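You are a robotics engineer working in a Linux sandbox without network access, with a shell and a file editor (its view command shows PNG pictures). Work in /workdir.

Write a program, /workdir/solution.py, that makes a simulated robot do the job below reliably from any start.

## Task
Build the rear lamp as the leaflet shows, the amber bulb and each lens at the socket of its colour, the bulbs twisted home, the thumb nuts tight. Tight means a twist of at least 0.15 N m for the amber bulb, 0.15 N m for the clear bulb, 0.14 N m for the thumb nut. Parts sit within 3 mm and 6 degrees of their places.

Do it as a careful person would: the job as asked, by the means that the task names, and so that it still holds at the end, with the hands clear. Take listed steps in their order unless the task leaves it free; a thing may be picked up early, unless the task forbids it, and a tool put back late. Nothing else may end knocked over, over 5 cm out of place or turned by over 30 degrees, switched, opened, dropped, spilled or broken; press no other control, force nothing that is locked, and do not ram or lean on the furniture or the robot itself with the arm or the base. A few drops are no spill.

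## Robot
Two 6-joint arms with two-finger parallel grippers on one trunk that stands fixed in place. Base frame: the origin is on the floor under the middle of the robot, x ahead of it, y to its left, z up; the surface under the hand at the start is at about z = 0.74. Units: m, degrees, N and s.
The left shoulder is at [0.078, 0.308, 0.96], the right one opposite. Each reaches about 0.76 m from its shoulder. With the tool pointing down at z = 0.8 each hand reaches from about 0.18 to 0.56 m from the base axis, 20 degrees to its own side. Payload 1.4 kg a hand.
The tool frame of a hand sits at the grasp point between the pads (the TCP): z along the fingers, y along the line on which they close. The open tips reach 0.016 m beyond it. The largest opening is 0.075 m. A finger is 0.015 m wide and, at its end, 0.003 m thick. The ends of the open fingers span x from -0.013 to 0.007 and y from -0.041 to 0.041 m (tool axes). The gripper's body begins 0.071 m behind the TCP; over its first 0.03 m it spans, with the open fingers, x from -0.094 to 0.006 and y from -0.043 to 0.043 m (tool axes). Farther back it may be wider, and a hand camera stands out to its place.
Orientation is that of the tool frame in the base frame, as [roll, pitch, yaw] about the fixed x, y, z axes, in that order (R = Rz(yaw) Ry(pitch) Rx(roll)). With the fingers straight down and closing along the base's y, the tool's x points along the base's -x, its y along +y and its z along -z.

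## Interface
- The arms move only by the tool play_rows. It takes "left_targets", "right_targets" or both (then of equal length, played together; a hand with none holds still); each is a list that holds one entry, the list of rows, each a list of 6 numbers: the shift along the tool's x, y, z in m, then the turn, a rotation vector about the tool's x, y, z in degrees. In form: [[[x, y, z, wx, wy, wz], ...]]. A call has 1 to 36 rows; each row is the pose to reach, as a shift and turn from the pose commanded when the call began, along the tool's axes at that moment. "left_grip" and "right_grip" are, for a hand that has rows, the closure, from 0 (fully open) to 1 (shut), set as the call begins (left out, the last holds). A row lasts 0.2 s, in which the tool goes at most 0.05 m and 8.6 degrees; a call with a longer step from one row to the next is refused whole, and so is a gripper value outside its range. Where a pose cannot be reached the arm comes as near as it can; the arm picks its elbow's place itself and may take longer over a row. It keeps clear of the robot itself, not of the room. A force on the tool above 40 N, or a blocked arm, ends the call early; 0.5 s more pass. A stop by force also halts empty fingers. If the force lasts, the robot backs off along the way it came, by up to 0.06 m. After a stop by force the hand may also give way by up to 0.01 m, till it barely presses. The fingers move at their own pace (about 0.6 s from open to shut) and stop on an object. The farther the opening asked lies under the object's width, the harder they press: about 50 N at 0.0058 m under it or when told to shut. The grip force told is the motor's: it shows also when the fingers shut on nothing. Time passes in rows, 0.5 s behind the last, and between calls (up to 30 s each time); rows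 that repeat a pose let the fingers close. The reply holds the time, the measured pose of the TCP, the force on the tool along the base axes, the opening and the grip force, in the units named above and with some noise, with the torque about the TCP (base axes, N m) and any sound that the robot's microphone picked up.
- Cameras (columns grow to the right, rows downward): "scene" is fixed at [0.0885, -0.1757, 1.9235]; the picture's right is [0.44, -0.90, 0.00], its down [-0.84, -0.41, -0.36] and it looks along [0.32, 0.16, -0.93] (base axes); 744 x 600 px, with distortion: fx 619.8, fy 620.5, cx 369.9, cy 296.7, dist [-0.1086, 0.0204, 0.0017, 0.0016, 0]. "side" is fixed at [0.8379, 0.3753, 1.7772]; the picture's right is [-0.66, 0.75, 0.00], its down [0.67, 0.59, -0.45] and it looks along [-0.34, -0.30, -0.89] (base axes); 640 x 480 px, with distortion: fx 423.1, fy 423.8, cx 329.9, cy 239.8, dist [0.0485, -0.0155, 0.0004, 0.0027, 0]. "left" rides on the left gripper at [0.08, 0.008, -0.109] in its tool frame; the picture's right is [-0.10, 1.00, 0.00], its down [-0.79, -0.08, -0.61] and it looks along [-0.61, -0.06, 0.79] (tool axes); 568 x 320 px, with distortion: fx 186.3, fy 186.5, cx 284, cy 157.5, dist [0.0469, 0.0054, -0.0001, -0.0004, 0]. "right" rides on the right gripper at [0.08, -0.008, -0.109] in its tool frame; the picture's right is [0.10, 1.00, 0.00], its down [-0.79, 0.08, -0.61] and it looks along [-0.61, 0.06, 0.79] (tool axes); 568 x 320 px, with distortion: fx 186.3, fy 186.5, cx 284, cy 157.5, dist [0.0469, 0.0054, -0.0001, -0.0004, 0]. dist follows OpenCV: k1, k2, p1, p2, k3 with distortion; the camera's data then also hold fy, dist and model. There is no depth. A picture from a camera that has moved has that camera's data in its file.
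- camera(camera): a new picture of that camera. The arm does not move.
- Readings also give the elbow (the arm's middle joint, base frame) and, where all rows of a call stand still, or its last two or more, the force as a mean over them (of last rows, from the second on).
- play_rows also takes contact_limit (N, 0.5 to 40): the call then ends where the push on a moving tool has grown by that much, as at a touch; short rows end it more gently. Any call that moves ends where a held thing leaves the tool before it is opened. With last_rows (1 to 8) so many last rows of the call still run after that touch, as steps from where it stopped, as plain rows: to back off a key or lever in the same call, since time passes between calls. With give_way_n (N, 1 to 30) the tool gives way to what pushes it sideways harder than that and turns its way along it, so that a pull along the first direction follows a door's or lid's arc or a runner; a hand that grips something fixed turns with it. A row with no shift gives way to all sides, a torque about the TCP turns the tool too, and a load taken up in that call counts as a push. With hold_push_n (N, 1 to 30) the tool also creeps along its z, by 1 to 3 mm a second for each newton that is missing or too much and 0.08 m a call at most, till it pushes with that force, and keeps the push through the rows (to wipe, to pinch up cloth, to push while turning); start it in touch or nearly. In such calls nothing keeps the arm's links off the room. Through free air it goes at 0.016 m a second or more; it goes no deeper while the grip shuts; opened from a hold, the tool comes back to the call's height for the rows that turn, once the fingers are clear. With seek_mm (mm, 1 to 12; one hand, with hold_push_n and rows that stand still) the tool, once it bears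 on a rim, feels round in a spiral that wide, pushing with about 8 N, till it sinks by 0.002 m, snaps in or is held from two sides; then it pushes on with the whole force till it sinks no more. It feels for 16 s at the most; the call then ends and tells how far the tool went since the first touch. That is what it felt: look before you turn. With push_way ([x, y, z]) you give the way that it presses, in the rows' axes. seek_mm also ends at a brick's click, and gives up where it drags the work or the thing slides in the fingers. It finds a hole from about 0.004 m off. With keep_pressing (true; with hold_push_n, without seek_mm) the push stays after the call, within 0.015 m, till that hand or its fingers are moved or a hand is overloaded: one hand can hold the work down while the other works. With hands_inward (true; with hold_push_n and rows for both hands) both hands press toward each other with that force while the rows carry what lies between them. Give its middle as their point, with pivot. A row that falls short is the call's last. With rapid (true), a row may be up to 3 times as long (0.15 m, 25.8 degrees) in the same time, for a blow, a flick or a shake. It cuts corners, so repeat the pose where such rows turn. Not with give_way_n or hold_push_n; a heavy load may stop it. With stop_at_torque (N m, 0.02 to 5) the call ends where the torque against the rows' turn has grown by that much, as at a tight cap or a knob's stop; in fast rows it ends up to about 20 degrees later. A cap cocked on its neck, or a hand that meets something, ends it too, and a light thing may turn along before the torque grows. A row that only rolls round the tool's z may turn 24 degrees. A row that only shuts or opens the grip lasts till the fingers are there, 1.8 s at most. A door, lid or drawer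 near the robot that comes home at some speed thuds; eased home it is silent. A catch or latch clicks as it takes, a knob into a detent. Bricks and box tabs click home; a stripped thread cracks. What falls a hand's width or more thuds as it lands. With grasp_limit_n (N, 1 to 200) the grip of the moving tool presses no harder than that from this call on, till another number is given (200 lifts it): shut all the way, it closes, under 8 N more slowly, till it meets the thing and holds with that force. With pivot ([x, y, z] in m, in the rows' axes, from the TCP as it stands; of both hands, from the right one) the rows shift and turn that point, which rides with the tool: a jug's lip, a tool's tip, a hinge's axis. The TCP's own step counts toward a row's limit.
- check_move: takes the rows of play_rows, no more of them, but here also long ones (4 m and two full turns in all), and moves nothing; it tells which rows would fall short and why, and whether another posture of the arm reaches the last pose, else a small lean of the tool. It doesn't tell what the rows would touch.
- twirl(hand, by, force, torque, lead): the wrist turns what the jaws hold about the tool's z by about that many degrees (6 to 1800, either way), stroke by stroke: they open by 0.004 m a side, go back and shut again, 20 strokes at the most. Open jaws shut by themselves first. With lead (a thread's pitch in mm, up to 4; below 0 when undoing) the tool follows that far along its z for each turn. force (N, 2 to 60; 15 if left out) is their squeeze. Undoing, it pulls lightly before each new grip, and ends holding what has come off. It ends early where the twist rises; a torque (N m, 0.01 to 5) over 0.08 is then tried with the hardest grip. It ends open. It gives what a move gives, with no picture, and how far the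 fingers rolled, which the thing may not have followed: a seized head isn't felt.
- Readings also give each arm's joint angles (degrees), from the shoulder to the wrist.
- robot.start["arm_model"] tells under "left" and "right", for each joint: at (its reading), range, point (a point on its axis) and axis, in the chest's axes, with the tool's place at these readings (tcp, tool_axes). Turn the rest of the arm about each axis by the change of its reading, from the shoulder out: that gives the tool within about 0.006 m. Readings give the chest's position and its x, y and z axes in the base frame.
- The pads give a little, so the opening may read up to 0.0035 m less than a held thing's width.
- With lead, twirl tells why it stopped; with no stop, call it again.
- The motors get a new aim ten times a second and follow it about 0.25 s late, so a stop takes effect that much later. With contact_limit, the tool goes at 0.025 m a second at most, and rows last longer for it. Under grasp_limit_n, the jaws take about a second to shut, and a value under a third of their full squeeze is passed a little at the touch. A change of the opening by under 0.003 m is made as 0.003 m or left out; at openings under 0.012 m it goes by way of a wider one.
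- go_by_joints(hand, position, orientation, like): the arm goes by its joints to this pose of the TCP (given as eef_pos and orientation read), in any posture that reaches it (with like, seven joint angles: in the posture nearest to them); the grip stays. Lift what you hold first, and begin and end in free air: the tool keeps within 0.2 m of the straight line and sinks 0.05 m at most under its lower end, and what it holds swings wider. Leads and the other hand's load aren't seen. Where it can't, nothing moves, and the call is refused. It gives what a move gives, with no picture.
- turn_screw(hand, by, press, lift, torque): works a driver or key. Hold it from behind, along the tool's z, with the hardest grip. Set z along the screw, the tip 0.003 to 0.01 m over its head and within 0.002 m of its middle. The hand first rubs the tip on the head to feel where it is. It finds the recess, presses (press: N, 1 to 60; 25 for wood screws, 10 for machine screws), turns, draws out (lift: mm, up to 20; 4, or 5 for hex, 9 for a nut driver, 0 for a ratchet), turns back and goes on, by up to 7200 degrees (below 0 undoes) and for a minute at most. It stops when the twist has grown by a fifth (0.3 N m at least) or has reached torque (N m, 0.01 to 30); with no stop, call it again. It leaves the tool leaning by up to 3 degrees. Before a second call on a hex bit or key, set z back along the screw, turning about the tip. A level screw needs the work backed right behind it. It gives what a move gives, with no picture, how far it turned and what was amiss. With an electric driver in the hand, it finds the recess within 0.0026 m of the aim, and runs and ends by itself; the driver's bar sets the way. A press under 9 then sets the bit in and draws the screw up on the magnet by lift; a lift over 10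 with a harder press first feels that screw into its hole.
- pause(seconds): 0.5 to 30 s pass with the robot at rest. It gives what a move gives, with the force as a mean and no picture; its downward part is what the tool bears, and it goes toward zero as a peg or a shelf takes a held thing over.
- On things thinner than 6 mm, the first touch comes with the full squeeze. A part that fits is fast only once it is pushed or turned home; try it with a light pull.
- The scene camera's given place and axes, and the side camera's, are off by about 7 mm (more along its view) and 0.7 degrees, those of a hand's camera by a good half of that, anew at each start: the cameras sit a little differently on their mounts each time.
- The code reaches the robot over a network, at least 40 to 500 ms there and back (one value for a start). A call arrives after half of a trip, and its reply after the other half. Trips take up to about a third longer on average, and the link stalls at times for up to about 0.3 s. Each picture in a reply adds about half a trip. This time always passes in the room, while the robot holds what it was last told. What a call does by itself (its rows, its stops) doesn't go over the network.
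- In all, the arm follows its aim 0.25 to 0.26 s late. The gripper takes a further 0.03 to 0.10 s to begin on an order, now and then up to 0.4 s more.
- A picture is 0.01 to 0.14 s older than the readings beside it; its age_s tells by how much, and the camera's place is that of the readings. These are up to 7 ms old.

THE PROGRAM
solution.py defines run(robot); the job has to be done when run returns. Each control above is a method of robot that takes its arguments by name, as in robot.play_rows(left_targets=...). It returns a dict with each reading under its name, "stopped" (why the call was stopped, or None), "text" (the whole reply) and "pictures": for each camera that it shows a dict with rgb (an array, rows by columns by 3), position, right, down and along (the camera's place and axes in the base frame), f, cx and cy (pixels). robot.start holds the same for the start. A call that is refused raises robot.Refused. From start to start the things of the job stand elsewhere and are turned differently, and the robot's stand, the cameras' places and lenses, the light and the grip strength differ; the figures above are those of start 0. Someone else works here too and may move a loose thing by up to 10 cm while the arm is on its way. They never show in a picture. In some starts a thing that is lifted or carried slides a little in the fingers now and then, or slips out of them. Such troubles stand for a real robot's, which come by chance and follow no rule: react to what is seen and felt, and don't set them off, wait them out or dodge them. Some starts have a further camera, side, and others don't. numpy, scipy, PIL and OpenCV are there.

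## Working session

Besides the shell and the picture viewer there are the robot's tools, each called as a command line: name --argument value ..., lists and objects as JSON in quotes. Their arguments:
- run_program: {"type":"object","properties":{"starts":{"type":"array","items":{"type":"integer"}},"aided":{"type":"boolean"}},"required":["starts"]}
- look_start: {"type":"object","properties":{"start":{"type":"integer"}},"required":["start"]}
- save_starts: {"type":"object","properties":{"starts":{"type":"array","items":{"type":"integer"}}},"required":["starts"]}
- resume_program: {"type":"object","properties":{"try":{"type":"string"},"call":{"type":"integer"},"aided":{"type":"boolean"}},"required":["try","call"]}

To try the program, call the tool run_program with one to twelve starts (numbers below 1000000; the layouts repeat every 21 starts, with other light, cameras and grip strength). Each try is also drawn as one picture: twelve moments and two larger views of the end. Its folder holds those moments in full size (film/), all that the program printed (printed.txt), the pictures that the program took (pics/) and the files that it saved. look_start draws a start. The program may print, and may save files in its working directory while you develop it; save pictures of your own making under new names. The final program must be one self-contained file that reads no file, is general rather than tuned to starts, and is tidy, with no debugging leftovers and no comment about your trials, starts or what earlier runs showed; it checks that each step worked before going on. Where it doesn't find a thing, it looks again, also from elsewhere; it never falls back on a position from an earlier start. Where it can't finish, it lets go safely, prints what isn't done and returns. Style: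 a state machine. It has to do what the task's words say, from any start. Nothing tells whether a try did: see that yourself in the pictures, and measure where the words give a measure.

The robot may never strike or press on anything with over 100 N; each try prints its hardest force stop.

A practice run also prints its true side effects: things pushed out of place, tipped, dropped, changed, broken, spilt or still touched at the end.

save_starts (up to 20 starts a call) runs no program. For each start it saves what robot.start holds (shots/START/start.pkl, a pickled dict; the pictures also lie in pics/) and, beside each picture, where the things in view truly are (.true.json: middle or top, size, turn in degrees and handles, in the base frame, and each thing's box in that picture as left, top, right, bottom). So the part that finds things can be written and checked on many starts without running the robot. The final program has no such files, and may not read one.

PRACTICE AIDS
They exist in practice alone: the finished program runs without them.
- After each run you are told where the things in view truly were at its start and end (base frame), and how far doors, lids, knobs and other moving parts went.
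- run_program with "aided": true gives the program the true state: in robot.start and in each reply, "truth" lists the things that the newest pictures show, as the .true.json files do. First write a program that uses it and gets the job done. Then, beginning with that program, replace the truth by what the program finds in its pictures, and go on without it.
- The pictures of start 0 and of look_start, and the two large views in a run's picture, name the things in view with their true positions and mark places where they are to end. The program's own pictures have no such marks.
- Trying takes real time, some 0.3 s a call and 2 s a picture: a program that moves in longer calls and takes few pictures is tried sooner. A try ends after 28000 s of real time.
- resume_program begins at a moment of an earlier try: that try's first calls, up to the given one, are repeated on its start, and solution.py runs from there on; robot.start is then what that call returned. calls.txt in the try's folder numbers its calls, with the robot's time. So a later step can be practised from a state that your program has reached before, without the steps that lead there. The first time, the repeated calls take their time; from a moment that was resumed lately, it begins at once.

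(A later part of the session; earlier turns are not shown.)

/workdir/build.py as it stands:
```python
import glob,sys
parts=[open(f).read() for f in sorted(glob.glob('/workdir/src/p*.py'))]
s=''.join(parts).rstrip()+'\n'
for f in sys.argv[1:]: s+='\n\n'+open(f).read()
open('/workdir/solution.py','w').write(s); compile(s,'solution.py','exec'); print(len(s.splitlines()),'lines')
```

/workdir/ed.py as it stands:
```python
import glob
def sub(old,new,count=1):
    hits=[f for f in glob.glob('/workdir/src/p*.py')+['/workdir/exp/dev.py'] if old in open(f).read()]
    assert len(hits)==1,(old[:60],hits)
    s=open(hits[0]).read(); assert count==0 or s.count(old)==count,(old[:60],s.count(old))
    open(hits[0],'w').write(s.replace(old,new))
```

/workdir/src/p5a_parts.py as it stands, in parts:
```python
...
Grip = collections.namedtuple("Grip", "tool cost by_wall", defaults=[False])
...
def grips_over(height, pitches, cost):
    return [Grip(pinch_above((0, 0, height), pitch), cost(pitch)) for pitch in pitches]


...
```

```bash
cd /workdir && cat src/p7_hands.py
```

```text
# ---------------------------------------------------------------- what the hands do

PARKED_SWING = rad(90)
PADS = np.array([0, 0, 10 * MM])
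SWING = np.sin(np.arange(1, 16) * np.pi / 5)
CROSS = np.vstack([np.outer(SWING, axis) for axis in np.eye(3)[:2]])
TIGHT, SNUG, RUBBING = 0.27, 0.19, 0.08


class Hands:
    """The skills. One arm at a time is out over the bench; the other waits at the side."""

    def __init__(self, world):
        self.world, self.arm = world, None

    def park(self, arm=None):
        arm, self.arm = arm or self.arm, None
        if arm:
            way = Planner(self.world, arm.held).route(arm, np.r_[arm.q[0], FOLDED[1:]])
            arm.travel(way + [np.r_[SIDE[arm.hand] * PARKED_SWING, FOLDED[1:]]], 0.22)

    def go(self, arm, T, opening=None):
        goal = arm.reading_for(T)
        if np.isnan(goal).any():
            raise Trouble(f"the {arm.hand} arm cannot reach that far")
        if arm is not self.arm:
            self.park()
            self.arm = arm
            arm.travel([np.r_[np.clip(goal[0], -rad(45), rad(45)), FOLDED[1:]]], 0.22)
        if opening is not None and abs(arm.width - opening) > 2 * MM:
            arm.open(opening)
        arm.travel(Planner(self.world, arm.held).route(arm, goal), 0.12 if arm.held else 0.2)

    def rise(self, height=0.05):
        arm = self.arm
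        if np.isnan(arm.reading_for(shift(z=height) @ arm.T)).any():
            arm.travel([arm.q + RAISE * height / 0.08], 0.06)
        else:
            arm.glide(shift(z=height) @ arm.T, free=False)

    def view(self, point, distance, turn=0.0, arms=None):
        """Brings a camera, with open fingers, to where it sees a point well."""
        self.go(*Planner(self.world).viewpoint(point, distance, turn, arms), OPENING)

    def expect(self, item):
        """Looks at a thing that has to be in view, if need be also from higher up, and gives the picture."""
        for _ in range(2):
            item.loosen(spread(0.4, 0.02, 0.02, 0.15))
            view = self.world.look(self.arm, item)
            if self.world.identify(self.arm, view, item):
                return view
            self.rise()
        item.status = Status.SPOTTED
        raise Trouble(f"the {item.name} is not where it was")

    def see_held(self, view):
        """Fits the held part to a picture, where it was gripped or, if it has slid in the fingers, near there."""
        arm, part = self.arm, self.arm.held
        carry = lever(part.T[:3, 3] - apply(arm.T, PADS)) @ part.axes()
        slide = carry @ np.diag(np.r_[np.array([3, 0.3, 3]) * MM, rad([1, 4, 1]) * part.swivel] ** 2) @ carry.T
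        part.loosen(slide / 40)
        self.world.observe(arm, view, part, [Stance(part.T, slide, 0.15)], sure=0.6)

    def still_holds(self):
        """Squeezes again, and tells whether the part is still there."""
        arm = self.arm
        part, arm.held = arm.held, None
        arm.shut(part.force)
        if arm.width > arm.held_width / 2:
            arm.held = part
        else:
            self.world.note_fall(part)
        return arm.held is not None

    # Carrying

    def pick_up(self, part, way):
        """Tells whether the part is held; it is left alone if it turns out to lie otherwise than planned for."""
        arm = way.arm

        def tool(height=0.0):
            return shift(z=height) @ part.T @ way.spin @ way.grip.tool

        planned, part.fumbles = tool(), part.fumbles + 1
        if part.fumbles > 4:
            self.world.dismiss(part)
            raise Trouble(f"the {part.name} cannot be gripped where it seems to be")
        opening, (least, most) = (WALL_OPENING, WALL_WIDTHS) if way.grip.by_wall else (way.opening, part.widths)
        self.go(arm, tool(0.05), opening)
        for height in (0.022, 0.0):
            self.expect(part)
            change = gap(planned, tool())
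            if norm(change[:3]) > 8 * MM or norm(change[3:]) > rad(10):
                self.rise(0.03)
                return False
            arm.glide(tool(height), 0.04, free=height > 0)
        part.status = Status.SPOTTED
        arm.settle(tool(), 2 * MM, 2.5 * MM)
        if gap(tool(), arm.T)[2] > 6 * MM:
            raise Trouble(f"the fingers did not get down to the {part.name}")
        if apply(tool(), TIP)[:, 2].min() < BENCH + 1.5 * MM:
            arm.sink(tool(-3 * MM)[2, 3])
        arm.shut(part.force)
        if not least < arm.width < most:
            part.fallen = True
            raise Trouble(f"the grip on the {part.name} is {arm.width / MM:.0f} mm wide")
        local = inv(arm.T) @ part.T @ way.spin
        local[1, 3] -= apply(local, way.grip.tool[:3, 3])[1]
        carry = lever(arm.T[:3, :3] @ (local[:3, 3] - PADS))
        part.put(arm.T @ local, carry @ part.in_hand @ carry.T, arm)
        part.status, part.nudges, part.fumbles, part.missed_at, part.pressed = Status.KNOWN, 0, 0, (), False
        arm.held, arm.held_width = part, arm.width
        self.rise()
        self.see_held(self.world.picture(arm))
        return True

    def end_spin(self, goal, lenient=True):
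        """The spin in which the held part can be brought to a pose with ease; if lenient, at all, if need be atilt."""
        arm, part = self.arm, self.arm.held
        planner, tool = Planner(self.world, part, lenient=lenient), inv(part.local)
        for lean in rad([0, 2, -2, 4, -4] if lenient else [0]):
            spins = part.spins @ pose(rot(tool[:3, 1] * lean))
            cost, i = planner.cheapest(arm, goal @ spins @ tool, part.release)
            if cost < (np.inf if lenient else 4):
                return spins[i]
        return None

    def let_go(self, T, cov, parent=None):
        part = self.arm.held
        part.put(T, cov, parent)
        self.arm.open(part.release if parent else part.opening)
        self.rise()

    def set_down(self, goal):
        arm, part, spin = self.arm, self.arm.held, self.end_spin(goal)
        if spin is None:
            raise Trouble(f"there is no way to put the {part.name} down")
        self.go(arm, shift(z=0.04) @ goal @ spin @ inv(part.local))
        self.see_held(self.world.look(arm))
        arm.glide(shift(z=-2 * MM) @ goal @ spin @ inv(part.local), 0.04, free=False)
        if isinstance(part, Lens) and abs(goal[2, 2]) < 0.7:
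            self.fold_down(part)
            goal = part.upright(0, 0)
        part.status = Status.SPOTTED
        self.let_go(shift(*gap(goal @ spin, part.T)[:2]) @ goal, spread(2.5, 0.3, 0.3, 3))
        if not self.world.identify(arm, self.world.look(arm, part), part):
            part.fallen = True

    def fold_down(self, lens):
        """A lens that is held on edge by its flange swivels upright in a light grip, as that edge drags on the bench."""
        arm = self.arm
        arm.shut(12)
        back = -unit(lens.T[:3, 2] * (1, 1, 0))
        arm.glide(shift(z=-4 * MM) @ arm.T, 0.03, free=False)
        arm.glide(moved(arm.T, np.r_[(45 * back - 20 * UP) * MM, 0.4 * np.cross(UP, arm.T[:3, 2])]), 0.03, free=False)

    def put_aside(self):
        """Puts the held part down: a plate on its rest, any other at a free spot clear of the housing, at a pinch
        just as it hangs."""
        part, housing, as_held = self.arm.held, self.world.housing, []
        if isinstance(part, Plate):
            goals = [self.world.rests[part].T @ shift(0, y * MM, part.raised) for y in (0, 20, -20)]
        else:
            around = apply(housing.T, box((-200, 200), (-90, 90), (0, 0)))
            spots = Planner(self.world, part).free_spots(part, [around])
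            spots.sort(key=lambda spot: spot[0] + 5 * norm(spot[1] - part.middle()[:2]))
            goals = [T for _, (x, y) in spots for T in part.set_downs(x, y)]
            as_held = [part.resting(part.T[:3, :3], x, y) for _, (x, y) in spots]
        options = (T for lenient in (False, True) for T in goals + as_held * lenient
                   if self.end_spin(T, lenient) is not None)
        self.set_down(next(options, goals[0]))

    def slide(self, T, offsets):
        """Slides the tool through those offsets from a pose that it can reach."""
        path = self.arm.reading_for(np.array([shift(*offset) for offset in offsets]) @ T)
        self.arm.follow([self.arm.q] + [q for q in path if not np.isnan(q).any()], free=False)

    def stir(self, T, radius):
        """Slides the tool from a pose out to a circle, round it, and back."""
        a = np.linspace(0, 3 * np.pi, 16)[1:]
        r = radius * np.minimum(np.minimum(a, 3 * np.pi - a) / (np.pi / 2), 1)
        self.slide(T, zip(r * np.cos(a), r * np.sin(a)))

    def fit(self, offsets):
        """Lowers the held part into its seat, and lets go. The offsets to try are steps along and across the way
        in which its place is least sure."""
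        arm, part, housing = self.arm, self.arm.held, self.world.housing
        spin = self.end_spin(part.at_release(housing))
        if spin is None:
            raise Trouble(f"there is no way to bring the {part.name} to its seat")

        def tool(height):
            return shift(*beyond) @ part.over_seat(housing, height) @ spin @ inv(part.local)

        beyond = np.zeros(3)
        self.go(arm, tool(part.hover + 0.035))
        self.see_held(self.expect(housing))
        enter = {Reflector: self.hook_in, Bulb: self.plug_in, Nut: self.thread_on}.get(type(part), self.feel_in)
        for step in offsets:
            arm.glide(tool(part.hover), 0.04)
            view = self.world.look(arm, housing)
            self.world.observe(arm, view, housing)
            self.see_held(view)
            housing.loosen(spread(0.7, 0.02, 0.02, 0.3))
            beyond = np.r_[self.world.unsure_ways(part, housing) @ step, 0]
            beyond *= part.catch * (1 + 0.8 * ramp(sight_slope(arm, arm.T), -0.6, -0.3))
            if enter(part, tool) or not self.withdraw(part):
                if part.aim < part.mouth - 10 * MM:
                    arm.glide(shift(z=tool(part.aim)[2, 3] - arm.T[2, 3]) @ arm.T, 0.03, free=False)
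                part.status, part.turned = Status.SEATED, 0.0
                return self.let_go(part.over_seat(housing, part.seat), part.in_seat, housing)
        raise Trouble(f"the {part.name} does not go in")

    def withdraw(self, part):
        """Lifts the held part off its seat, and tells whether it came free. If the housing hangs on it, it is
        lowered again."""
        arm, low, height = self.arm, self.arm.T, part.hover - part.mouth + 10 * MM
        self.rise(height)
        stuck = arm.force[2] < -4.5 and gap(low, arm.T)[2] < height - 8 * MM
        if stuck:
            arm.glide(low, 0.03, free=False)
        return not stuck

    def feel_in(self, part, tool):
        """Sinks the hovering part a little past the mouth of its seat, and stirs it there while it is caught."""
        arm = self.arm
        arm.settle(tool(part.hover), 0.9 * MM)
        for probe in map(tool, part.probes):
            arm.sink(probe[2, 3])
            # An arm that bears on something creeps outward.
            centre = shift(*outward(arm, probe) * -1.5 * MM + UP * MM) @ probe
            for radius in (3 * MM, 5 * MM):
                if gap(probe, arm.T)[2] > 3.5 * MM:
                    self.stir(centre, radius)
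            if gap(probe, arm.T)[2] > 4 * MM:
                return False
        return True

    def plug_in(self, bulb, tool):
        """Where along its length a bulb is held is not sure. So it is also in if it stays a little high, but is
        held from all sides."""
        return self.feel_in(bulb, tool) or gap(tool(bulb.mouth), self.arm.T)[2] < -4 * MM and self.is_caught()

    def thread_on(self, nut, tool):
        """A nut sinks too little on its stud to feel that. It is stirred lightly on the stud's tip, until it is
        held there from all sides."""
        arm, probe = self.arm, tool(nut.aim)
        arm.settle(tool(nut.hover), 0.9 * MM)
        arm.sink(probe[2, 3])
        centre = shift(*outward(arm, probe) * -1.5 * MM + UP * (gap(probe, arm.T)[2] - 2 * MM)) @ probe
        for radius in (5 * MM, 8 * MM):
            self.stir(centre, radius)
            if self.is_caught():
                return -2 * MM < gap(probe, arm.T)[2] < 9 * MM
        return False

    def is_caught(self):
        return all(self.leeway(axis) < 3.7 * MM for axis in (1, 0))

    def leeway(self, axis):
        """How far the tool follows, when it is drawn to and fro along one of its axes, pressing lightly down."""
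        arm, ends = self.arm, []
        centre, way = shift(z=-2 * MM) @ arm.T, unit(arm.T[:3, axis] * (1, 1, 0))
        for sign in (1, -1):
            self.slide(centre, np.outer((0, 3, 6, 8, 8), way * sign * MM))
            ends.append(arm.T[:3, 3] @ way)
        return ends[0] - ends[1]

    def hook_in(self, part, tool):
        """A reflector fits its socket closely: it is set down tilted and a little short, wiggled outward with
        hardly any pressure until the low edge of its hole meets the socket, and then set straight."""
        arm, mouth = self.arm, (tool(part.mouth) @ part.local)[:3, 3]
        out = outward(arm, tool(part.mouth))
        side = np.cross(out, UP)

        def tilted(tilt, beyond, over, aside=0):
            turn = pose(rot(side * rad(tilt)), mouth + (out * beyond + UP * over + side * aside) * MM)
            return turn @ pose(p=-mouth) @ tool(part.mouth)

        tilt = next((t for t in (9, 6, 3) if posture_cost(arm, tilted(t, 7, 0), 0) < np.inf), 0)
        arm.glide(tilted(tilt, -3, 7), 0.03)
        arm.settle(tilted(tilt, -3, 7), 1.2 * MM)
        arm.follow([arm.reading_for(tilted(tilt, -3, over)) for over in (5, 2, -1, -3, -4)], free=False)
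        level, t = (part.T[2, 3] - mouth[2]) / MM + 0.3, np.linspace(0, 1, 21)
        path = zip(10 * ramp(t, 0, 0.67) - 3, level - 5.3 * ramp(t, 0.4, 1), 4 * np.sin(4 * np.pi * t))
        arm.follow([arm.reading_for(tilted(tilt, *point)) for point in path], free=False)
        if part.T[2, 3] > mouth[2] - 1.5 * MM:
            return False
        arm.glide(tilted(0, 0, -10), 0.025, free=False)
        return part.T[2, 3] < mouth[2] - 4 * MM

    def rub_in(self, part, hanging):
        """Presses a part that may hang as given into its seat. Tells whether it was down at all its points."""
        points = sorted(part.presses, key=lambda point: -apply(hanging, point)[2])
        return all([self.press(part, point, apply(hanging, point) - apply(part.T, point)) for point in points[:1]]
                   + [self.press(part, point, np.zeros(3)) for point in points[1:]])

    def press(self, part, point, off):
        """Sets the shut fingertips on a point that is off as given, and rubs it to and fro across its place,
        where it can drop in. Tells whether it is down."""
        poses = np.array([pinch_above(apply(part.T, point), pitch, yaw)
                          for pitch in (0, 15, 30) for yaw in rad(np.arange(0, 360, 15))])
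        planner = Planner(self.world, part, lenient=True)
        ways = [(*planner.cheapest(arm, shift(z=2 * MM) @ poses, 0), arm) for arm in self.world.arms]
        cost, i, arm = min(ways, key=lambda way: way[0] + (way[2] is not self.arm))
        if cost == np.inf:
            return True
        self.go(arm, shift(*off + UP * 0.035) @ poses[i], 0)
        self.world.look(arm)
        arm.glide(shift(*off[:2], -2 * MM) @ poses[i], 0.03, free=False)
        way = heading(-off if norm(off[:2]) > 3 * MM else self.world.housing.T[:3, 1])
        centre = shift(*outward(arm, poses[i]) * -3 * MM) @ poses[i]
        height = gap(poses[i], arm.T)[2]
        for turn in rad([0, 45, 90]):
            if height > 2 * MM or turn == 0 and isinstance(part, Plate):
                self.slide(centre, part.rub * CROSS @ rot_z(way + turn).T + UP * (height - 5.5 * MM))
                arm.glide(shift(z=-2 * MM) @ centre, 0.03, free=False)
                height = gap(poses[i], arm.T)[2]
        self.rise()
        return height < 3.5 * MM

    # Turning

    def turn_home(self, part, arm, pitch, first, last):
        """Turns a bulb or a nut clockwise, stroke by stroke, until it is tight."""
        housing = self.world.housing

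        def tool(yaw):
            return pose(p=part.over_seat(housing, 0)[:3, 3]) @ part.turn_grip(pitch, yaw)

        def swing(start, end, free):
            """While it holds the part, the hand bears down a little, which keeps the housing from turning along."""
            yaws = np.linspace(start, end, int(np.ceil(abs(end - start) / rad(7.5))) + 1)[1:]
            arm.follow([arm.reading_for(shift(z=0 if free else -2 * MM) @ tool(yaw)) for yaw in yaws], free)

        first = min(first, (first + last) / 2 + rad(part.most_turn) / 4)
        self.go(arm, shift(z=0.05) @ tool(first), part.turn_opening)
        self.expect(housing)
        arm.glide(tool(first), 0.04)
        for stroke in itertools.takewhile(lambda _: part.turned <= part.most_turn, itertools.count()):
            if stroke % 3 == 0:
                self.world.observe(arm, self.world.look(arm, housing), housing)
            yaw, torque, snug = first - rad(7), 0.0, 0
            swing(first, yaw, True)
            if gap(tool(yaw), arm.T)[2] > 3 * MM:
                arm.sink(tool(yaw)[2, 3] + MM)
            idle = arm.moment[2]
            arm.shut(50)
            if not part.widths[0] < arm.width < part.widths[1]:
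                self.world.doubt(part, 2)
                raise Trouble(f"the grip on the seated {part.name} is {arm.width / MM:.0f} mm wide")
            while yaw > last and torque < TIGHT and snug < 4:
                step = 4 if torque > RUBBING else np.clip(part.easy_turn - part.turned, 14, 75)
                step = min(rad(step), yaw - last + 1e-6)
                swing(yaw, yaw - step, False)
                yaw, part.turned, torque = yaw - step, part.turned + deg(step), arm.moment[2] - idle
                snug = snug + 1 if torque > SNUG else 0
            arm.open(part.turn_opening)
            housing.loosen(spread(1, 0.02, 0.02, 0.4 if torque < RUBBING else 3))
            if torque >= TIGHT or snug >= 4:
                self.world.tick_off(part)
                return self.rise()
            swing(yaw, first, True)
        self.world.doubt(part, 4)
        raise Trouble(f"the {part.name} does not get tight")

    # Hauling

    def draw_near(self, plate):
        """Hooks the shut fingertips into a hole of a plate that lies too far to be gripped, and draws it nearer."""
        planner = Planner(self.world, plate, lenient=True)

        def tool(arm, x, pitch):
            hole = plate.T @ shift(x, 0, -5 * MM)
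            return pinch_above(hole[:3, 3] - outward(arm, hole) * 8 * MM, pitch, heading(outward(arm, hole)))

        ways = list(itertools.product(self.world.arms, SOCKETS, range(0, 61, 3)))
        costs = [planner.cheapest(way[0], tool(*way)[None], 0)[0] + 4 * (way[1] != 0) for way in ways]
        if min(costs) == np.inf:
            raise Trouble(f"the {plate.name} lies out of reach")
        arm, *_ = way = ways[np.argmin(costs)]
        self.go(arm, shift(z=0.04) @ tool(*way), 0)
        self.expect(plate)
        plate.status, back = Status.SPOTTED, plate.T[:3, 1] * -np.sign(plate.T[:3, 1] @ outward(arm, plate.T))
        arm.glide(tool(*way), 0.04, free=False)
        for offset in (50 * back - 4 * UP, 40 * back):
            arm.glide(shift(*offset * MM) @ tool(*way), 0.03, free=False)
        plate.put(shift(*back * 20 * MM) @ plate.T, spread(10, 0.3, 0.2, 6))
        self.rise()
        self.view(plate.middle(), 0.14, arms=[arm])
        self.expect(plate)
        self.world.rests[plate].lay_under(plate)

    def pull(self, stud, pull):
        """Pinches a stud and draws the housing along the bench by it."""
        world, housing = self.world, self.world.housing
        planner = Planner(world, housing)
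        height = 44 * MM if world.bezel.parent is housing else 36 * MM
        steps = [shift(*pull * t) for t in np.linspace(0, 1, 5)]

        def tool(pitch, yaw):
            return pinch_above(apply(housing.T, (stud, 0, height)), pitch, yaw)

        options = []
        for arm, pitch, turn in itertools.product(world.arms, range(0, 56, 5), rad([0, -30, 30])):
            yaw = heading(apply(housing.T, (stud, 0, 0)) + np.r_[pull / 2, 0] - ARM_BASE[arm.hand]) + turn
            poses = np.array(steps) @ tool(pitch, yaw)
            cost = planner.strain(arm, poses).max() + (pitch / 35) ** 2 + abs(turn)
            options.append((cost + max(planner.crowding(T, 0.02) for T in poses) if cost < 9 else np.inf, arm, pitch, yaw))
        cost, arm, pitch, yaw = min(options, key=lambda option: option[0])
        if cost == np.inf:
            raise Trouble("no hand can pull the housing")
        before = housing.T
        self.go(arm, shift(z=0.05) @ tool(pitch, yaw), 36 * MM)
        self.expect(housing)
        if norm(gap(before, housing.T)[:2]) > 0.01:
            return
        arm.glide(tool(pitch, yaw), 0.04, free=False)
        arm.shut(20)
        if not 2 * MM < arm.width < 22 * MM:
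            raise Trouble("the fingers missed the stud")
        start, held = tool(pitch, yaw), arm.T
        housing.status = Status.SPOTTED
        try:
            arm.glide(steps[-1] @ start, 0.05, free=False)
            short = pull - gap(held, arm.T)[:2]
            if 6 * MM < norm(short) < 0.03:
                arm.glide(shift(*short) @ steps[-1] @ start, 0.04, free=False)
        finally:
            housing.put(on_bench(*trailed(place_of(housing.T), stud, gap(held, arm.T)[:2])), spread(6, 0.3, 0.1, 4))
        arm.open(30 * MM)
        self.rise()
```

```bash
cd /workdir && cat src/p6a_plan.py
```

```text
# ---------------------------------------------------------------- planning the hands' work

RAISE = rad([0, -10, 0, 10, 0, 0])
FOLDED = rad([0, 5, 95, 80, 0, 0])
UNSTRETCHED = rad([0, 0, 12, 0, 0, 0])
HOPELESS = 18
# The corner of the robot's own deck, and balls about the hand (place in the tool frame, radius) that must clear it.
DECK = np.array([0.154, 0.45, 0.852])
HAND_BALLS = np.array([(-44, 0, -166, 65), (-44, 0, -120, 70), (-44, 50, -85, 60), (-44, -50, -85, 60),
                       (85, 0, -118, 48), (0, 40, 0, 46), (0, -40, 0, 46)]) * MM

# How a part gets from one pose to another: the spin leaves it alike, and the grip is laid on that.
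Transfer = collections.namedtuple("Transfer", "cost arm grip spin opening goal")


def posture_cost(arm, T, spare=rad(4)):
    """Grows as the posture for a tool pose, true or as read, nears the end of a joint or the deck; infinite beyond."""
    q, true = arm.reading_for(T), inverse(arm.hand, T)
    room = np.minimum(np.minimum(q, true) - JOINT_LOW - UNSTRETCHED, JOINT_HIGH - np.maximum(q, true))
    cost = (np.maximum(1 - room / rad(20), 0) ** 2).sum(-1) * 2.5 + 0.05 * q[..., 5] ** 2
    balls = np.swapaxes(T[..., :3, :3] @ HAND_BALLS[:, :3].T + T[..., :3, 3:], -1, -2)
    balls[..., 1] = np.abs(balls[..., 1])
    deck = (norm(np.maximum(balls - DECK, 0), axis=-1) - HAND_BALLS[:, 3]).min(-1)
    return np.where((room.min(-1) > spare) & (deck > -0.01), cost + 4 * ramp(deck, 0.025, -0.01), np.inf)


def sight_slope(arm, T):
    """The upward part of the way from a hand's camera to its fingertips; a flat view tells little of distances."""
    return T[..., 2, :3] @ -unit(arm.mount[:3, 3])


def outward(arm, T):
    return unit((T[..., :3, 3] - ARM_BASE[arm.hand]) * (1, 1, 0))


def clumsiness(arm, T):
    """A cost on tool poses that are bad for fine work: with a flat view, or with no reach to spare."""
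    cost = 7 * ramp(sight_slope(arm, T), -0.42, -0.12)
    for spare, weight in ((0.015, 3.5), (0.03, 1.5)):
        farther = T.copy()
        farther[..., :3, 3] += spare * outward(arm, T)
        cost = cost + weight * np.isinf(posture_cost(arm, farther, 0))
    return cost


class Floor:
    """A map of how far each point of the bench lies from the given sets of points."""
    STEP, CORNER, SIZE = 4 * MM, np.array([0.0, -0.9]), (275, 450)

    def __init__(self, clouds):
        empty = np.ones(self.SIZE, np.uint8)
        for P in clouds:
            cv2.fillConvexPoly(empty, cv2.convexHull(self.cells(P)[:, ::-1].astype(np.int32)), 0)
        self.distance = cv2.distanceTransform(empty, cv2.DIST_L2, 5) * self.STEP

    def cells(self, P):
        return np.clip(np.round((P[..., :2] - self.CORNER) / self.STEP).astype(int), 0, np.array(self.SIZE) - 1)

    def room(self, P):
        i = self.cells(P)
        return self.distance[i[..., 0], i[..., 1]]


class Holds:
    """The least cost of each arm and grip on a part at one pose. Crowding is added only where it comes to matter."""

    def __init__(self, planner, part, T, at_seat=False):
        self.planner, self.T, self.spin = planner, T, {}
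        self.opening = part.release if at_seat or planner.lenient else part.opening
        self.poses = T @ part.spins @ np.array([grip.tool for grip in part.grips])[:, None]
        self.strain = np.array([planner.strain(arm, self.poses) + planner.shyness(arm, self.poses)
                                + (clumsiness(arm, self.poses) if at_seat else 0) for arm in planner.world.arms])
        self.strain[:, [at_seat and grip.by_wall for grip in part.grips]] = np.inf
        self.cost = self.strain.min(-1)

    def work_out(self, hold):
        if hold not in self.spin:
            self.cost[hold], self.spin[hold] = self.planner.roomiest(self.poses[hold[1]], self.strain[hold], self.opening)


class Planner:
    """Finds grips and ways that the arms can reach, and that keep clear of all things but the ignored ones.
    Plans keep a margin, which a lenient planner uses up when a part sits in the fingers otherwise than planned."""

    def __init__(self, world, *ignore, lenient=False):
        self.world, self.things, self.lenient = world, world.things(*ignore), lenient
        self.slack, self.spare = (3 * MM, 0.0) if lenient else (0.0, rad(4))
        self.solids = [(shape, inv(A), apply(A, shape.centre), apply(A, shape.cloud)[:, 2].max())
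                       for thing in self.things for shape, A in thing.placed()]

    def clearance(self, P, enough=0.02):
        least = min(enough, P[:, 2].min() - BENCH)
        middle = P.mean(0)
        extent = norm(P - middle, axis=1).max()
        for shape, to_shape, centre, top in self.solids:
            if norm(centre - middle) < extent + shape.radius + least:
                near = P[P[:, 2] < top + least]
                if len(near):
                    least = min(least, shape.distance(apply(to_shape, near)).min())
        return least

    def crowding(self, T, opening):
        """Grows as the gripper at T nears things; infinite if it would touch."""
        cloud = gripper_cloud(round(opening / MM))
        ends = cloud[:, 2] > -0.02
        tips = self.clearance(apply(T, cloud[ends]))
        rest = self.clearance(apply(T, cloud[~ends])) if tips + self.slack > 0.5 * MM else 0
        return np.exp(-tips / (3 * MM)) * 3 + np.exp(-rest / (6 * MM)) * 6 if rest + self.slack > 5 * MM else np.inf

    def strain(self, arm, poses):
        """The cost of coming straight down to each of the tool's poses; a flat view of the fingertips adds to it."""
        cost = np.maximum(*(posture_cost(arm, shift(z=z) @ poses, self.spare) for z in (0, 0.05)))
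        cost = cost + 4 * ramp(sight_slope(arm, poses), -0.15, 0.2)
        return np.where(poses[..., 2, 2] < -0.3, cost, np.inf)

    def shyness(self, arm, poses):
        """A cost on poses like those in which this arm has met with trouble."""
        return sum(3 * np.exp(-(norm(poses[..., :3, 3] - T[:3, 3], axis=-1) / 0.08) ** 2
                              - (norm(poses[..., :3, :3] - T[:3, :3], axis=(-2, -1)) / 0.5) ** 2)
                   for unlucky, T in self.world.mishaps if unlucky is arm)

    def roomiest(self, poses, strain, opening):
        """The least sum of strain and crowding among the tool's poses, and its index."""
        best = (np.inf, 0)
        for i in np.argsort(strain):
            if strain[i] >= min(best[0], HOPELESS):
                break
            best = min(best, (strain[i] + self.crowding(poses[i], opening), i))
        return best

    def cheapest(self, arm, poses, opening):
        return self.roomiest(poses, self.strain(arm, poses) + self.shyness(arm, poses), opening)

    def join(self, part, start, goal, limit):
        """The cheapest way to carry a part between two sets of holds in one grip, or None."""
        while True:
            costs = start.cost + goal.cost + [grip.cost for grip in part.grips]
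            hold = np.unravel_index(costs.argmin(), costs.shape)
            if costs[hold] >= limit:
                return None
            if hold in start.spin and hold in goal.spin:
                arm, grip, spin = self.world.arms[hold[0]], part.grips[hold[1]], part.spins[start.spin[hold]]
                return Transfer(costs[hold], arm, grip, spin, start.opening, goal.T)
            (goal if hold in start.spin else start).work_out(hold)

    def transfer(self, part, goal, limit=HOPELESS):
        return self.join(part, Holds(self, part, part.T), Holds(self, part, goal, at_seat=True), limit)

    def free_spots(self, part, keep_out=()):
        """Places where a part may be put down, each with its cost, handy and roomy ones first."""
        front, right, left = self.world.edges
        P = np.stack(np.meshgrid(np.arange(front + 0.05, 0.66, 0.01), np.arange(right + 0.06, left - 0.06, 0.01)), -1)
        P = P.reshape(-1, 2)
        room = Floor([t.cloud() for t in self.things] + list(keep_out)).room(P) - part.shape.radius
        reach = np.min([norm(P - base[:2], axis=1) for base in ARM_BASE.values()], 0)
        cost = np.where(room > 8 * MM, 5 * np.exp(-room / (15 * MM)), np.inf) + 2 * ramp(P[:, 0] - front, 0.09, 0.04)
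        rank, found = cost + 20 * np.maximum(reach - 0.44, 0), []
        while rank.min() < np.inf and len(found) < 30:
            i = rank.argmin()
            found.append((cost[i], P[i]))
            rank[norm(P - P[i], axis=1) < 0.055] = np.inf
        return found

    def relay(self, part, goal=None, keep_out=(), onward=HOPELESS):
        """The cheapest way to put a part down at a free spot from which it can go on to the goal, or else be righted,
        for less than the cost onward; or None."""
        start, end = Holds(self, part, part.T), goal is not None and Holds(self, part, goal, at_seat=True)
        if not self.join(part, start, start, 2 * HOPELESS) or end and not self.join(part, end, end, 2 * onward):
            return None
        best, limit = None, 2 * HOPELESS
        for cost, (x, y) in self.free_spots(part, keep_out):
            for T in part.set_downs(x, y):
                between, left = Holds(self, part, T), limit - cost - 3 * norm(part.middle()[:2] - (x, y))
                first = self.join(part, start, between, min(left, HOPELESS))
                second = first and self.join(part, between, end or Holds(self, part, part.righted(T)),
                                             min(left - first.cost, onward))
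                if second:
                    best, limit = first, limit - left + first.cost + second.cost
        return best

    def viewpoint(self, point, distance, turn=0.0, arms=None):
        """An arm and a tool pose from which its camera has a good view of a point."""
        options = []
        for arm in arms or self.world.arms:
            towards = heading(point - ARM_BASE[arm.hand])
            for lean, more, share in itertools.product((0, 15, 30, 45), (0, 0.04, 0.1, 0.2), (1, 0.5)):
                T = pose(pointing_down(towards + turn * share, rad(lean), towards), point) @ shift(z=-distance - more)
                options.append((posture_cost(arm, T) + (lean / 35) ** 2 + 40 * more + (1 - share)
                                + 3 * norm(point - ARM_BASE[arm.hand]), arm, T))
        for cost, arm, T in sorted(options, key=lambda option: option[0]):
            if cost < np.inf and self.clearance(apply(T, gripper_cloud(75)), 0.03) >= min(0.03, distance / 4):
                return arm, T
        raise Trouble("there is no good view")

    def stroke(self, part, axis):
        """An arm, a pitch and the yaws between which it can best turn a part about an upright axis."""
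        best = (0, None)
        for pitch, arm in itertools.product((0, 8, 15, 25), self.world.arms):
            yaws = heading(axis[:3, 3] - ARM_BASE[arm.hand]) + rad(np.arange(110, -111, -10))
            poses = np.array([axis @ part.turn_grip(pitch, yaw) for yaw in yaws])
            strain = self.strain(arm, poses)
            able = [s < 1.5 and self.crowding(T, part.turn_opening) < 3 for s, T in zip(strain, poses)]
            for works, run in itertools.groupby(range(len(yaws)), able.__getitem__):
                run = list(run)
                merit = (len(run) - 2) / (1 + pitch / 15) / (1 + strain[run].mean()) if works else 0
                if merit > best[0]:
                    best = merit, (arm, pitch, yaws[run[0]], yaws[run[-1]])
        return best[1]

    def route(self, arm, goal):
        """Postures that lead to the readings goal over all things."""
        cloud = gripper_cloud(round(arm.width / MM))
        if arm.held:
            cloud = np.vstack([cloud, apply(inv(arm.T), arm.held.cloud())])

        def room(q):
            return self.clearance(apply(arm.tool_at(q), cloud), 0.025)

        wanted, tried = min(room(arm.q), room(goal)) - 3 * MM, []
        for k in (0, 0.5, 1, 1.5, 2.2, 3):
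            stops = [np.clip(q + k * RAISE, JOINT_LOW, JOINT_HIGH) for q in (arm.q, goal)] * (k > 0)
            stops = [arm.q] + stops + [goal]
            rooms = [room(a + t * (b - a)) - (wanted if norm(b - a) < 0.5 else max(wanted, 0.02 * np.sin(np.pi * t)))
                     for a, b in itertools.pairwise(stops) for t in np.linspace(0, 1, int(norm(b - a) / 0.07) + 2)]
            tried.append((min(rooms), stops[1:]))
            if min(rooms) >= 0:
                break
        return max(tried, key=lambda way: way[0])[1]
```

```bash
cd /workdir && cat src/p8_job.py; cat exp/y.py; cat t38.py
```

```text
# ---------------------------------------------------------------- the job as a state machine

State = enum.Enum("State", "START CALIBRATE SURVEY INSPECT CHOOSE HAUL FETCH FIT CHECK TURN RECOVER FINISH GIVE_UP END")


class Job:
    """Each state is the method of its name, and returns the next state."""
    MOST_STEPS, MOST_SETBACKS, MOST_PULLS = 600, 24, 9

    def __init__(self, robot):
        self.world = w = World(robot)
        self.hands = Hands(w)
        self.steps = [w.reflectors, w.bulbs, [w.seal], w.lenses, [w.bezel], w.nuts]
        self.parts = [part for step in self.steps for part in step]
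        self.item, self.calibrated, self.housing_placed = None, False, False
        self.count, self.setbacks, self.pulls, self.fits_left = 0, 0, 0, 0

    def run(self):
        state = State.START
        while state is not State.END:
            state = self.step(state)

    def step(self, state):
        self.count += 1
        if state in (State.CHOOSE, State.SURVEY) and self.count > self.MOST_STEPS:
            return State.GIVE_UP
        try:
            return getattr(self, state.name.lower())()
        except Exception as trouble:
            print(f"{state.name.lower()}: {trouble}")
            self.setbacks += 1
            return State.RECOVER if self.setbacks <= self.MOST_SETBACKS else State.GIVE_UP

    def start(self):
        for arm in self.world.arms:
            self.hands.park(arm)
            if not any(self.world.learn_mount(arm) for _ in range(2)):
                print(f"the {arm.hand} camera's mount is taken as given")
        return State.CALIBRATE

    def calibrate(self):
        """Both hands look at the long parts from several sides, which tells how their joints are off."""
        w, hands = self.world, self.hands
        hands.park()
        long = [w.housing, w.seal, w.bezel]
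        for camera in w.cameras:
            if any(item.status == Status.LOST for item in long):
                w.survey(camera)
        for arm in w.arms:
            seen = sorted((t for t in long if t.status > Status.LOST), key=lambda t: norm(t.middle() - ARM_BASE[arm.hand]))
            hits = 0
            for item in sorted(seen[:2], key=lambda t: t is w.bezel):
                for distance, turn in ((0.16, 0), (0.12, rad(40) * SIDE[arm.hand] * (-1) ** hits)):
                    hands.view(item.middle(), distance, turn, [arm])
                    hits += w.observe(arm, w.picture(arm), item)
            if hits < 2:
                for item in long:
                    item.status = Status.LOST
                raise Trouble(f"the {arm.hand} camera did not find the long parts")
        w.rests = {plate: Rest(w.belief, plate) for plate in (w.seal, w.bezel) if plate.status > Status.LOST}
        self.calibrated = True
        hands.park()
        w.survey(w.cameras[0])
        return State.SURVEY

    def survey(self):
        """Looks for what is lost: with the fixed cameras, then with the hands from all over the bench."""
        w, hands = self.world, self.hands

        def missing():
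            return any(item.status == Status.LOST for item in [w.housing] + self.parts)

        for camera in w.cameras:
            if missing():
                hands.park()
                w.survey(camera)
        front, right, left = w.edges
        for y, x in itertools.product(np.linspace(left - 0.15, right + 0.15, 4), (front + 0.1, front + 0.3)):
            if missing():
                hands.view(np.array([x, y, BENCH]), 0.2)
                w.look(hands.arm)
                w.survey(hands.arm)
        if missing():
            w.false_hits.clear()
        return State.CHOOSE

    def inspect(self):
        """Takes a close look at a thing whose place is known only roughly, and at others like it nearby."""
        w, hands, item = self.world, self.hands, self.item
        for turn in np.roll(rad([0, 50, -50]), self.setbacks):
            hands.view(item.middle(), 0.06 + item.shape.radius / 2, turn)
            view = w.look(hands.arm)
            for other in [item] + [t for t in w.small_parts if t is not item]:
                if other is item or (other.status == Status.SPOTTED and view.shows(other.cloud()).all()
                                     and norm(other.middle() - view.T[:3, 3]) < 0.24):
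                    w.identify(hands.arm, view, other)
            if item.status >= Status.KNOWN and (item is not w.housing or item.sockets):
                return State.CHOOSE
        w.dismiss(item)
        return State.SURVEY

    def choose(self):
        """Picks the first thing that is still to do, in the leaflet's order."""
        w = self.world
        if not self.calibrated:
            return State.CALIBRATE
        unsure = [item for item in [w.housing] + self.parts if item.status == Status.SPOTTED]
        if unsure:
            hand = (self.hands.arm or w.arms[0]).T[:3, 3]
            self.item = min(unsure, key=lambda item: (item is not w.housing, norm(item.middle() - hand)))
            return State.INSPECT
        step = next((step for step in self.steps if any(part.status < Status.DONE for part in step)), None)
        if step is None:
            return State.FINISH
        self.item = max((part for part in step if part.status < Status.DONE), key=lambda part: part.status)
        if Status.LOST in (w.housing.status, self.item.status):
            self.setbacks += 3
            return State.SURVEY if self.setbacks <= self.MOST_SETBACKS else State.GIVE_UP
        if self.item.status == Status.SEATED and not self.item.most_turn:
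            return State.CHECK
        if not self.housing_placed:
            return State.HAUL
        return State.TURN if self.item.status == Status.SEATED else State.FETCH

    def haul(self):
        """Makes one step of bringing the long parts within easy reach: draws a plate nearer, clears a small part
        away, or pulls at a stud."""
        haul = Haul(self.world)
        for plate, holds in haul.plates:
            if min((hold[0] for hold in holds), default=np.inf) > 7.5 + plate.moves and plate.moves < 6 and not plate.fallen:
                plate.moves += 1
                self.hands.draw_near(plate)
                return State.CHOOSE
        way, blockers = haul.plan()
        if not way or self.pulls >= self.MOST_PULLS:
            self.housing_placed = True
            return State.CHOOSE
        swept = [at_places(HOUSING.cloud * 1.15, passed).reshape(-1, 3) for _, _, passed in way]
        if not blockers:
            self.pulls += 1
            self.hands.pull(*way[0][:2])
        elif not any(self.move_away(part, swept) for part in blockers):
            raise Trouble("the way of the housing cannot be cleared")
        return State.CHOOSE

    def move_away(self, part, keep_out=(), goal=None, onward=HOPELESS, lenient=False):
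        way = Planner(self.world, part, lenient=lenient).relay(part, goal, keep_out, onward)
        if way and self.hands.pick_up(part, way):
            part.moves += 1
            self.hands.set_down(way.goal)
        return way is not None

    def fetch(self):
        """Picks up the handiest part of this step, or first puts it where it is handier. One that has strayed onto
        the housing goes first."""
        w = self.world
        loose = [part for step in self.steps if self.item in step for part in step if part.status == Status.KNOWN]
        astray = [part for part in loose if w.housing.is_under(part)]
        tasks = [(part, x, part.at_release(w.housing, x)) for part in astray or loose for x in w.seats(part)]
        for lenient in (False, True):
            best, limit = None, HOPELESS
            for part, x, goal in tasks:
                way = Planner(w, part, lenient=lenient).transfer(part, goal, limit)
                if way:
                    best, limit = (part, x, way), way.cost
            if best:
                self.item, self.item.seat_x, way = best
                onward = way.cost - 4 - 3 * self.item.moves
                if onward > 3 and self.move_away(self.item, (), way.goal, onward, lenient):
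                    return State.CHOOSE
                self.fits_left = 2 * self.hands.pick_up(self.item, way)
                return State.FIT if self.fits_left else State.CHOOSE
            if (any(self.move_away(part, (), goal, lenient=lenient) for part, _, goal in tasks)
                    or not lenient and any(self.clear_for(*task) for task in tasks)
                    or any(self.move_away(part, lenient=lenient) for part in loose if part.is_toppled() and part.moves < 6)):
                return State.CHOOSE
        self.housing_placed, self.item.status, self.setbacks = False, Status.SPOTTED, self.setbacks + 3
        raise Trouble(f"there is no way to bring the {self.item.name} to its seat")

    def clear_for(self, part, _, goal):
        """Moves a small part away that keeps the hand from this one, or from its seat."""
        w = self.world
        others = [t for t in w.small_parts if t is not part and t.status == Status.KNOWN]
        planner = Planner(w, part, *others)
        way = planner.transfer(part, goal) or planner.relay(part, goal)
        if way is None:
            return False
        hand = apply(part.T @ way.spin @ way.grip.tool, gripper_cloud(round(part.opening / MM)))
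        keep_out = [hand[hand[:, 2] < BENCH + 0.07], part.cloud(), apply(way.goal, part.shape.cloud * 2)]
        floor = Floor(keep_out)
        near = sorted(others, key=lambda t: floor.room(t.cloud()).min())
        return any(self.move_away(t, keep_out) for t in near if floor.room(t.cloud()).min() < 0.02)

    def fit(self):
        self.fits_left -= 1
        self.hands.fit([(0, 0), (-1, 0), (1, 0)] if self.fits_left else [(0, 0), (0, 1), (0, -1), (-2, 0), (2, 0)])
        self.fits_left = 0
        return State.CHOOSE

    def check(self):
        """Looks whether a part that was let go sits in its seat; a plate, or a part that hangs, is rubbed in."""
        w, hands, part = self.world, self.hands, self.item
        for turn in rad([0, 40, -40]):
            hands.view(part.middle(), 0.06 + part.shape.radius / 3, turn, hands.arm and [hands.arm])
            w.housing.loosen(spread(0.5, 0.02, 0.02, 0.2))
            view = w.look(hands.arm, w.housing)
            w.identify(hands.arm, view, w.housing)
            seated = w.sight(hands.arm, view, part)
            astray = w.sight(hands.arm, view, part, Stance(part.T, spread(3, 8, 6, 2), 0))
            sits = seated.good(max(0.55, astray.fit - 0.2 if part.pressed else astray.fit - 0.15))
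            sits = sits and part.distance_to(seated.T) < SEAT_TOLERANCE
            hangs = astray.good(max(0.65, seated.fit)) and SEAT_TOLERANCE < part.distance_to(astray.T) < 0.035
            hangs = hangs and gap(part.T, astray.T)[2] > -4 * MM
            if sits and (part.pressed or not isinstance(part, Plate)):
                w.take_in(hands.arm, view, part, seated)
                w.tick_off(part)
                return State.CHOOSE
            if part.may_be_rubbed() and (sits or hangs):
                part.nudges += 1
                part.pressed = hands.rub_in(part, astray.T if hangs else part.T)
                w.housing.loosen(spread(2, 0.02, 0.02, 1))
                return State.CHECK
        w.doubt(part)
        raise Trouble(f"the {part.name} is not seated")

    def turn(self):
        w, part = self.world, self.item
        stroke = Planner(w, part).stroke(part, pose(p=part.over_seat(w.housing, 0)[:3, 3]))
        if stroke is None:
            self.housing_placed = False
            raise Trouble(f"no hand can turn the {part.name}")
        self.hands.turn_home(part, *stroke)
        return State.CHOOSE

    def recover(self):
        """Frees the hand and lifts it. What it held is put down, or is looked for where it fell."""
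        w, hands, arm = self.world, self.hands, self.hands.arm
        if arm:
            w.mishaps.append((arm, arm.T))
            if w.housing.status == Status.KNOWN and norm(arm.T[:3, 3] - w.housing.middle()) < 0.18:
                w.housing.status = Status.SPOTTED
            if not (arm.held and hands.still_holds()):
                self.fits_left = 0
                arm.open(min(arm.width + 14 * MM, OPENING))
            if arm.T[2, 3] < BENCH + 0.13:
                hands.rise()
            if arm.held:
                hands.see_held(w.look(arm))
                if self.fits_left > 0:
                    return State.FIT
                hands.put_aside()
        w.housing.loosen(spread(2, 0.02, 0.02, 1))
        return State.SURVEY if self.calibrated else State.CHOOSE

    def finish(self):
        self.hands.park()
        print("The lamp is built.")
        return State.END

    def give_up(self):
        arm = self.hands.arm
        for action in (self.recover, lambda: arm and arm.open(OPENING), self.hands.park):
            try:
                action()
            except Exception as trouble:
                print(f"give up: {trouble}")
        print("Not done:", ", ".join(part.name for part in self.parts if part.status < Status.DONE))
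        return State.END


def run(robot):
    Job(robot).run()
def run(robot):
    import json
    t=robot.start['time_s']
    for d,n in (('070_start20',119),('074_start41',127),('077_start35',184)):
        pass
    J,state=load(robot,CK)
    drive(J,state,lambda J,s:all(r.status==4 for r in J.world.reflectors) or J.setbacks>5)
CK='/workdir/runs/070_start20/ck_119.pkl'
from ckl import *
J,w=ckd('runs/070_start20',119)
p=[r for r in w.reflectors if r.status<3][0]; T0=p.T.copy(); goal=p.at_release(w.housing,w.seats(p)[0])
for dx in (-40,-30,-20,-10,0,5,10,15,20):
    p.put(shift(dx*MM)@T0,spread(1,1,1,1))
    for lenient in (False,):
        pl=Planner(w,p,lenient=lenient)
        for name,r in (('direct',pl.transfer(p,goal)),('relay',pl.relay(p,goal))):
            print(dx,lenient,name,r and (round(r.cost,1),r.arm.hand,round(deg(np.arccos(-r.grip.tool[2,2]))),r.grip.by_wall,r.goal[:3,3]*1e3))
```

```bash
cd /workdir && python3 - <<'E'
from ed import sub
sub('''    return [Grip(flip @ tool, cost) for tool, cost in grips_over(height, range(-55, 56, 5), lambda p: 1 + (p / 40) ** 2)]''',
'''    grips = grips_over(height, range(-55, 56, 5), lambda p: 1 + (p / 40) ** 2)
    return [Grip(flip @ grip.tool, grip.cost) for grip in grips]''')
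E
grep -n "for .*, .* in .*grips" src/*.py; python3 build.py exp/dev.py exp/y.py && python3 t38.py | grep -v "direct None"
```

```text
2905 lines
-40 False direct (np.float64(16.4), 'right', 55, False, array([ 466.7, -116.5,  751.5]))
-40 False relay (np.float64(8.1), 'right', 55, False, array([ 572., -284.,  740.]))
-30 False direct (np.float64(17.1), 'right', 55, False, array([ 466.7, -116.5,  751.5]))
-30 False relay (np.float64(8.8), 'right', 55, False, array([ 572., -284.,  740.]))
-20 False relay (np.float64(10.7), 'right', 57, True, array([582., -74., 740.]))
-10 False relay (np.float64(11.7), 'right', 57, True, array([582., -74., 740.]))
0 False relay (np.float64(14.4), 'right', 60, True, array([582., -74., 740.]))
5 False relay (np.float64(15.2), 'right', 60, True, array([582., -74., 740.]))
10 False relay None
15 False relay None
20 False relay None
```

resume_program --try "runs/070_start20" --call 119 --aided true

```text
start 20: the program ran to its end; ended at 370 s after 36 calls; force stops 0; side effects: none; picture: runs/080_start20/film.png
truly, at the start (base frame, m): lamp housing middle [0.472, -0.044, 0.764], turned -88.0 degrees; reflector bowl middle [0.715, 0.013, 0.756], turned -91.0 degrees; amber lens middle [0.527, -0.492, 0.759], turned 176.0 degrees; reflector bowl middle [0.586, 0.097, 0.756], turned 7.0 degrees; red lens middle [0.581, -0.182, 0.759], turned 3.0 degrees; reflector bowl middle [0.63, -0.066, 0.756], turned -108.0 degrees; clear lens middle [0.516, -0.37, 0.759], turned -9.0 degrees; blue seal middle [0.679, 0.323, 0.758], turned -92.0 degrees; chrome bezel middle [0.686, -0.306, 0.76], turned -85.0 degrees; amber bulb middle [0.427, 0.236, 0.751], turned 82.0 degrees; clear bulb middle [0.41, 0.149, 0.751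], turned -180.0 degrees; clear bulb middle [0.513, 0.424, 0.751], turned -131.0 degrees; thumb nut middle [0.503, -0.287, 0.747], turned -81.0 degrees; thumb nut middle [0.447, -0.339, 0.747], turned 154.0 degrees; bulb block middle [0.483, 0.276, 0.748], turned -90.0 degrees; reflector block middle [0.578, 0.306, 0.747], turned -90.0 degrees
truly, at the end (base frame, m): lamp housing middle [0.472, -0.044, 0.764], turned -88.0 degrees; reflector bowl middle [0.703, 0.012, 0.756], turned -57.0 degrees; amber lens middle [0.527, -0.492, 0.759], turned 176.0 degrees; reflector bowl middle [0.463, 0.029, 0.764], turned -10.0 degrees; red lens middle [0.581, -0.182, 0.759], turned 3.0 degrees; reflector bowl middle [0.466, -0.044, 0.764], turned -112.0 degrees; clear lens middle [0.516, -0.37, 0.759], turned -9.0 degrees; blue seal middle [0.679, 0.323, 0.758], turned -92.0 degrees; chrome bezel middle [0.686, -0.306, 0.76], turned -85.0 degrees; amber bulb middle [0.427, 0.236, 0.751], turned 82.0 degrees; clear bulb middle [0.41, 0.149, 0.751], turned -180.0 degrees; clear bulb middle [0.513, 0.424, 0.751], turned -131.0 degrees; thumb nut middle [0.503, -0.287, 0.747], turned -81.0 degrees; thumb nut middle [0.447, -0.339, 0.747], turned 154.0 degrees; leaflet middle [0.897, -0.027, 0.873], turned -88.0 degrees; bezel rest middle [0.686, -0.306, 0.748], turned -85.0 degrees
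setbacks 6
```

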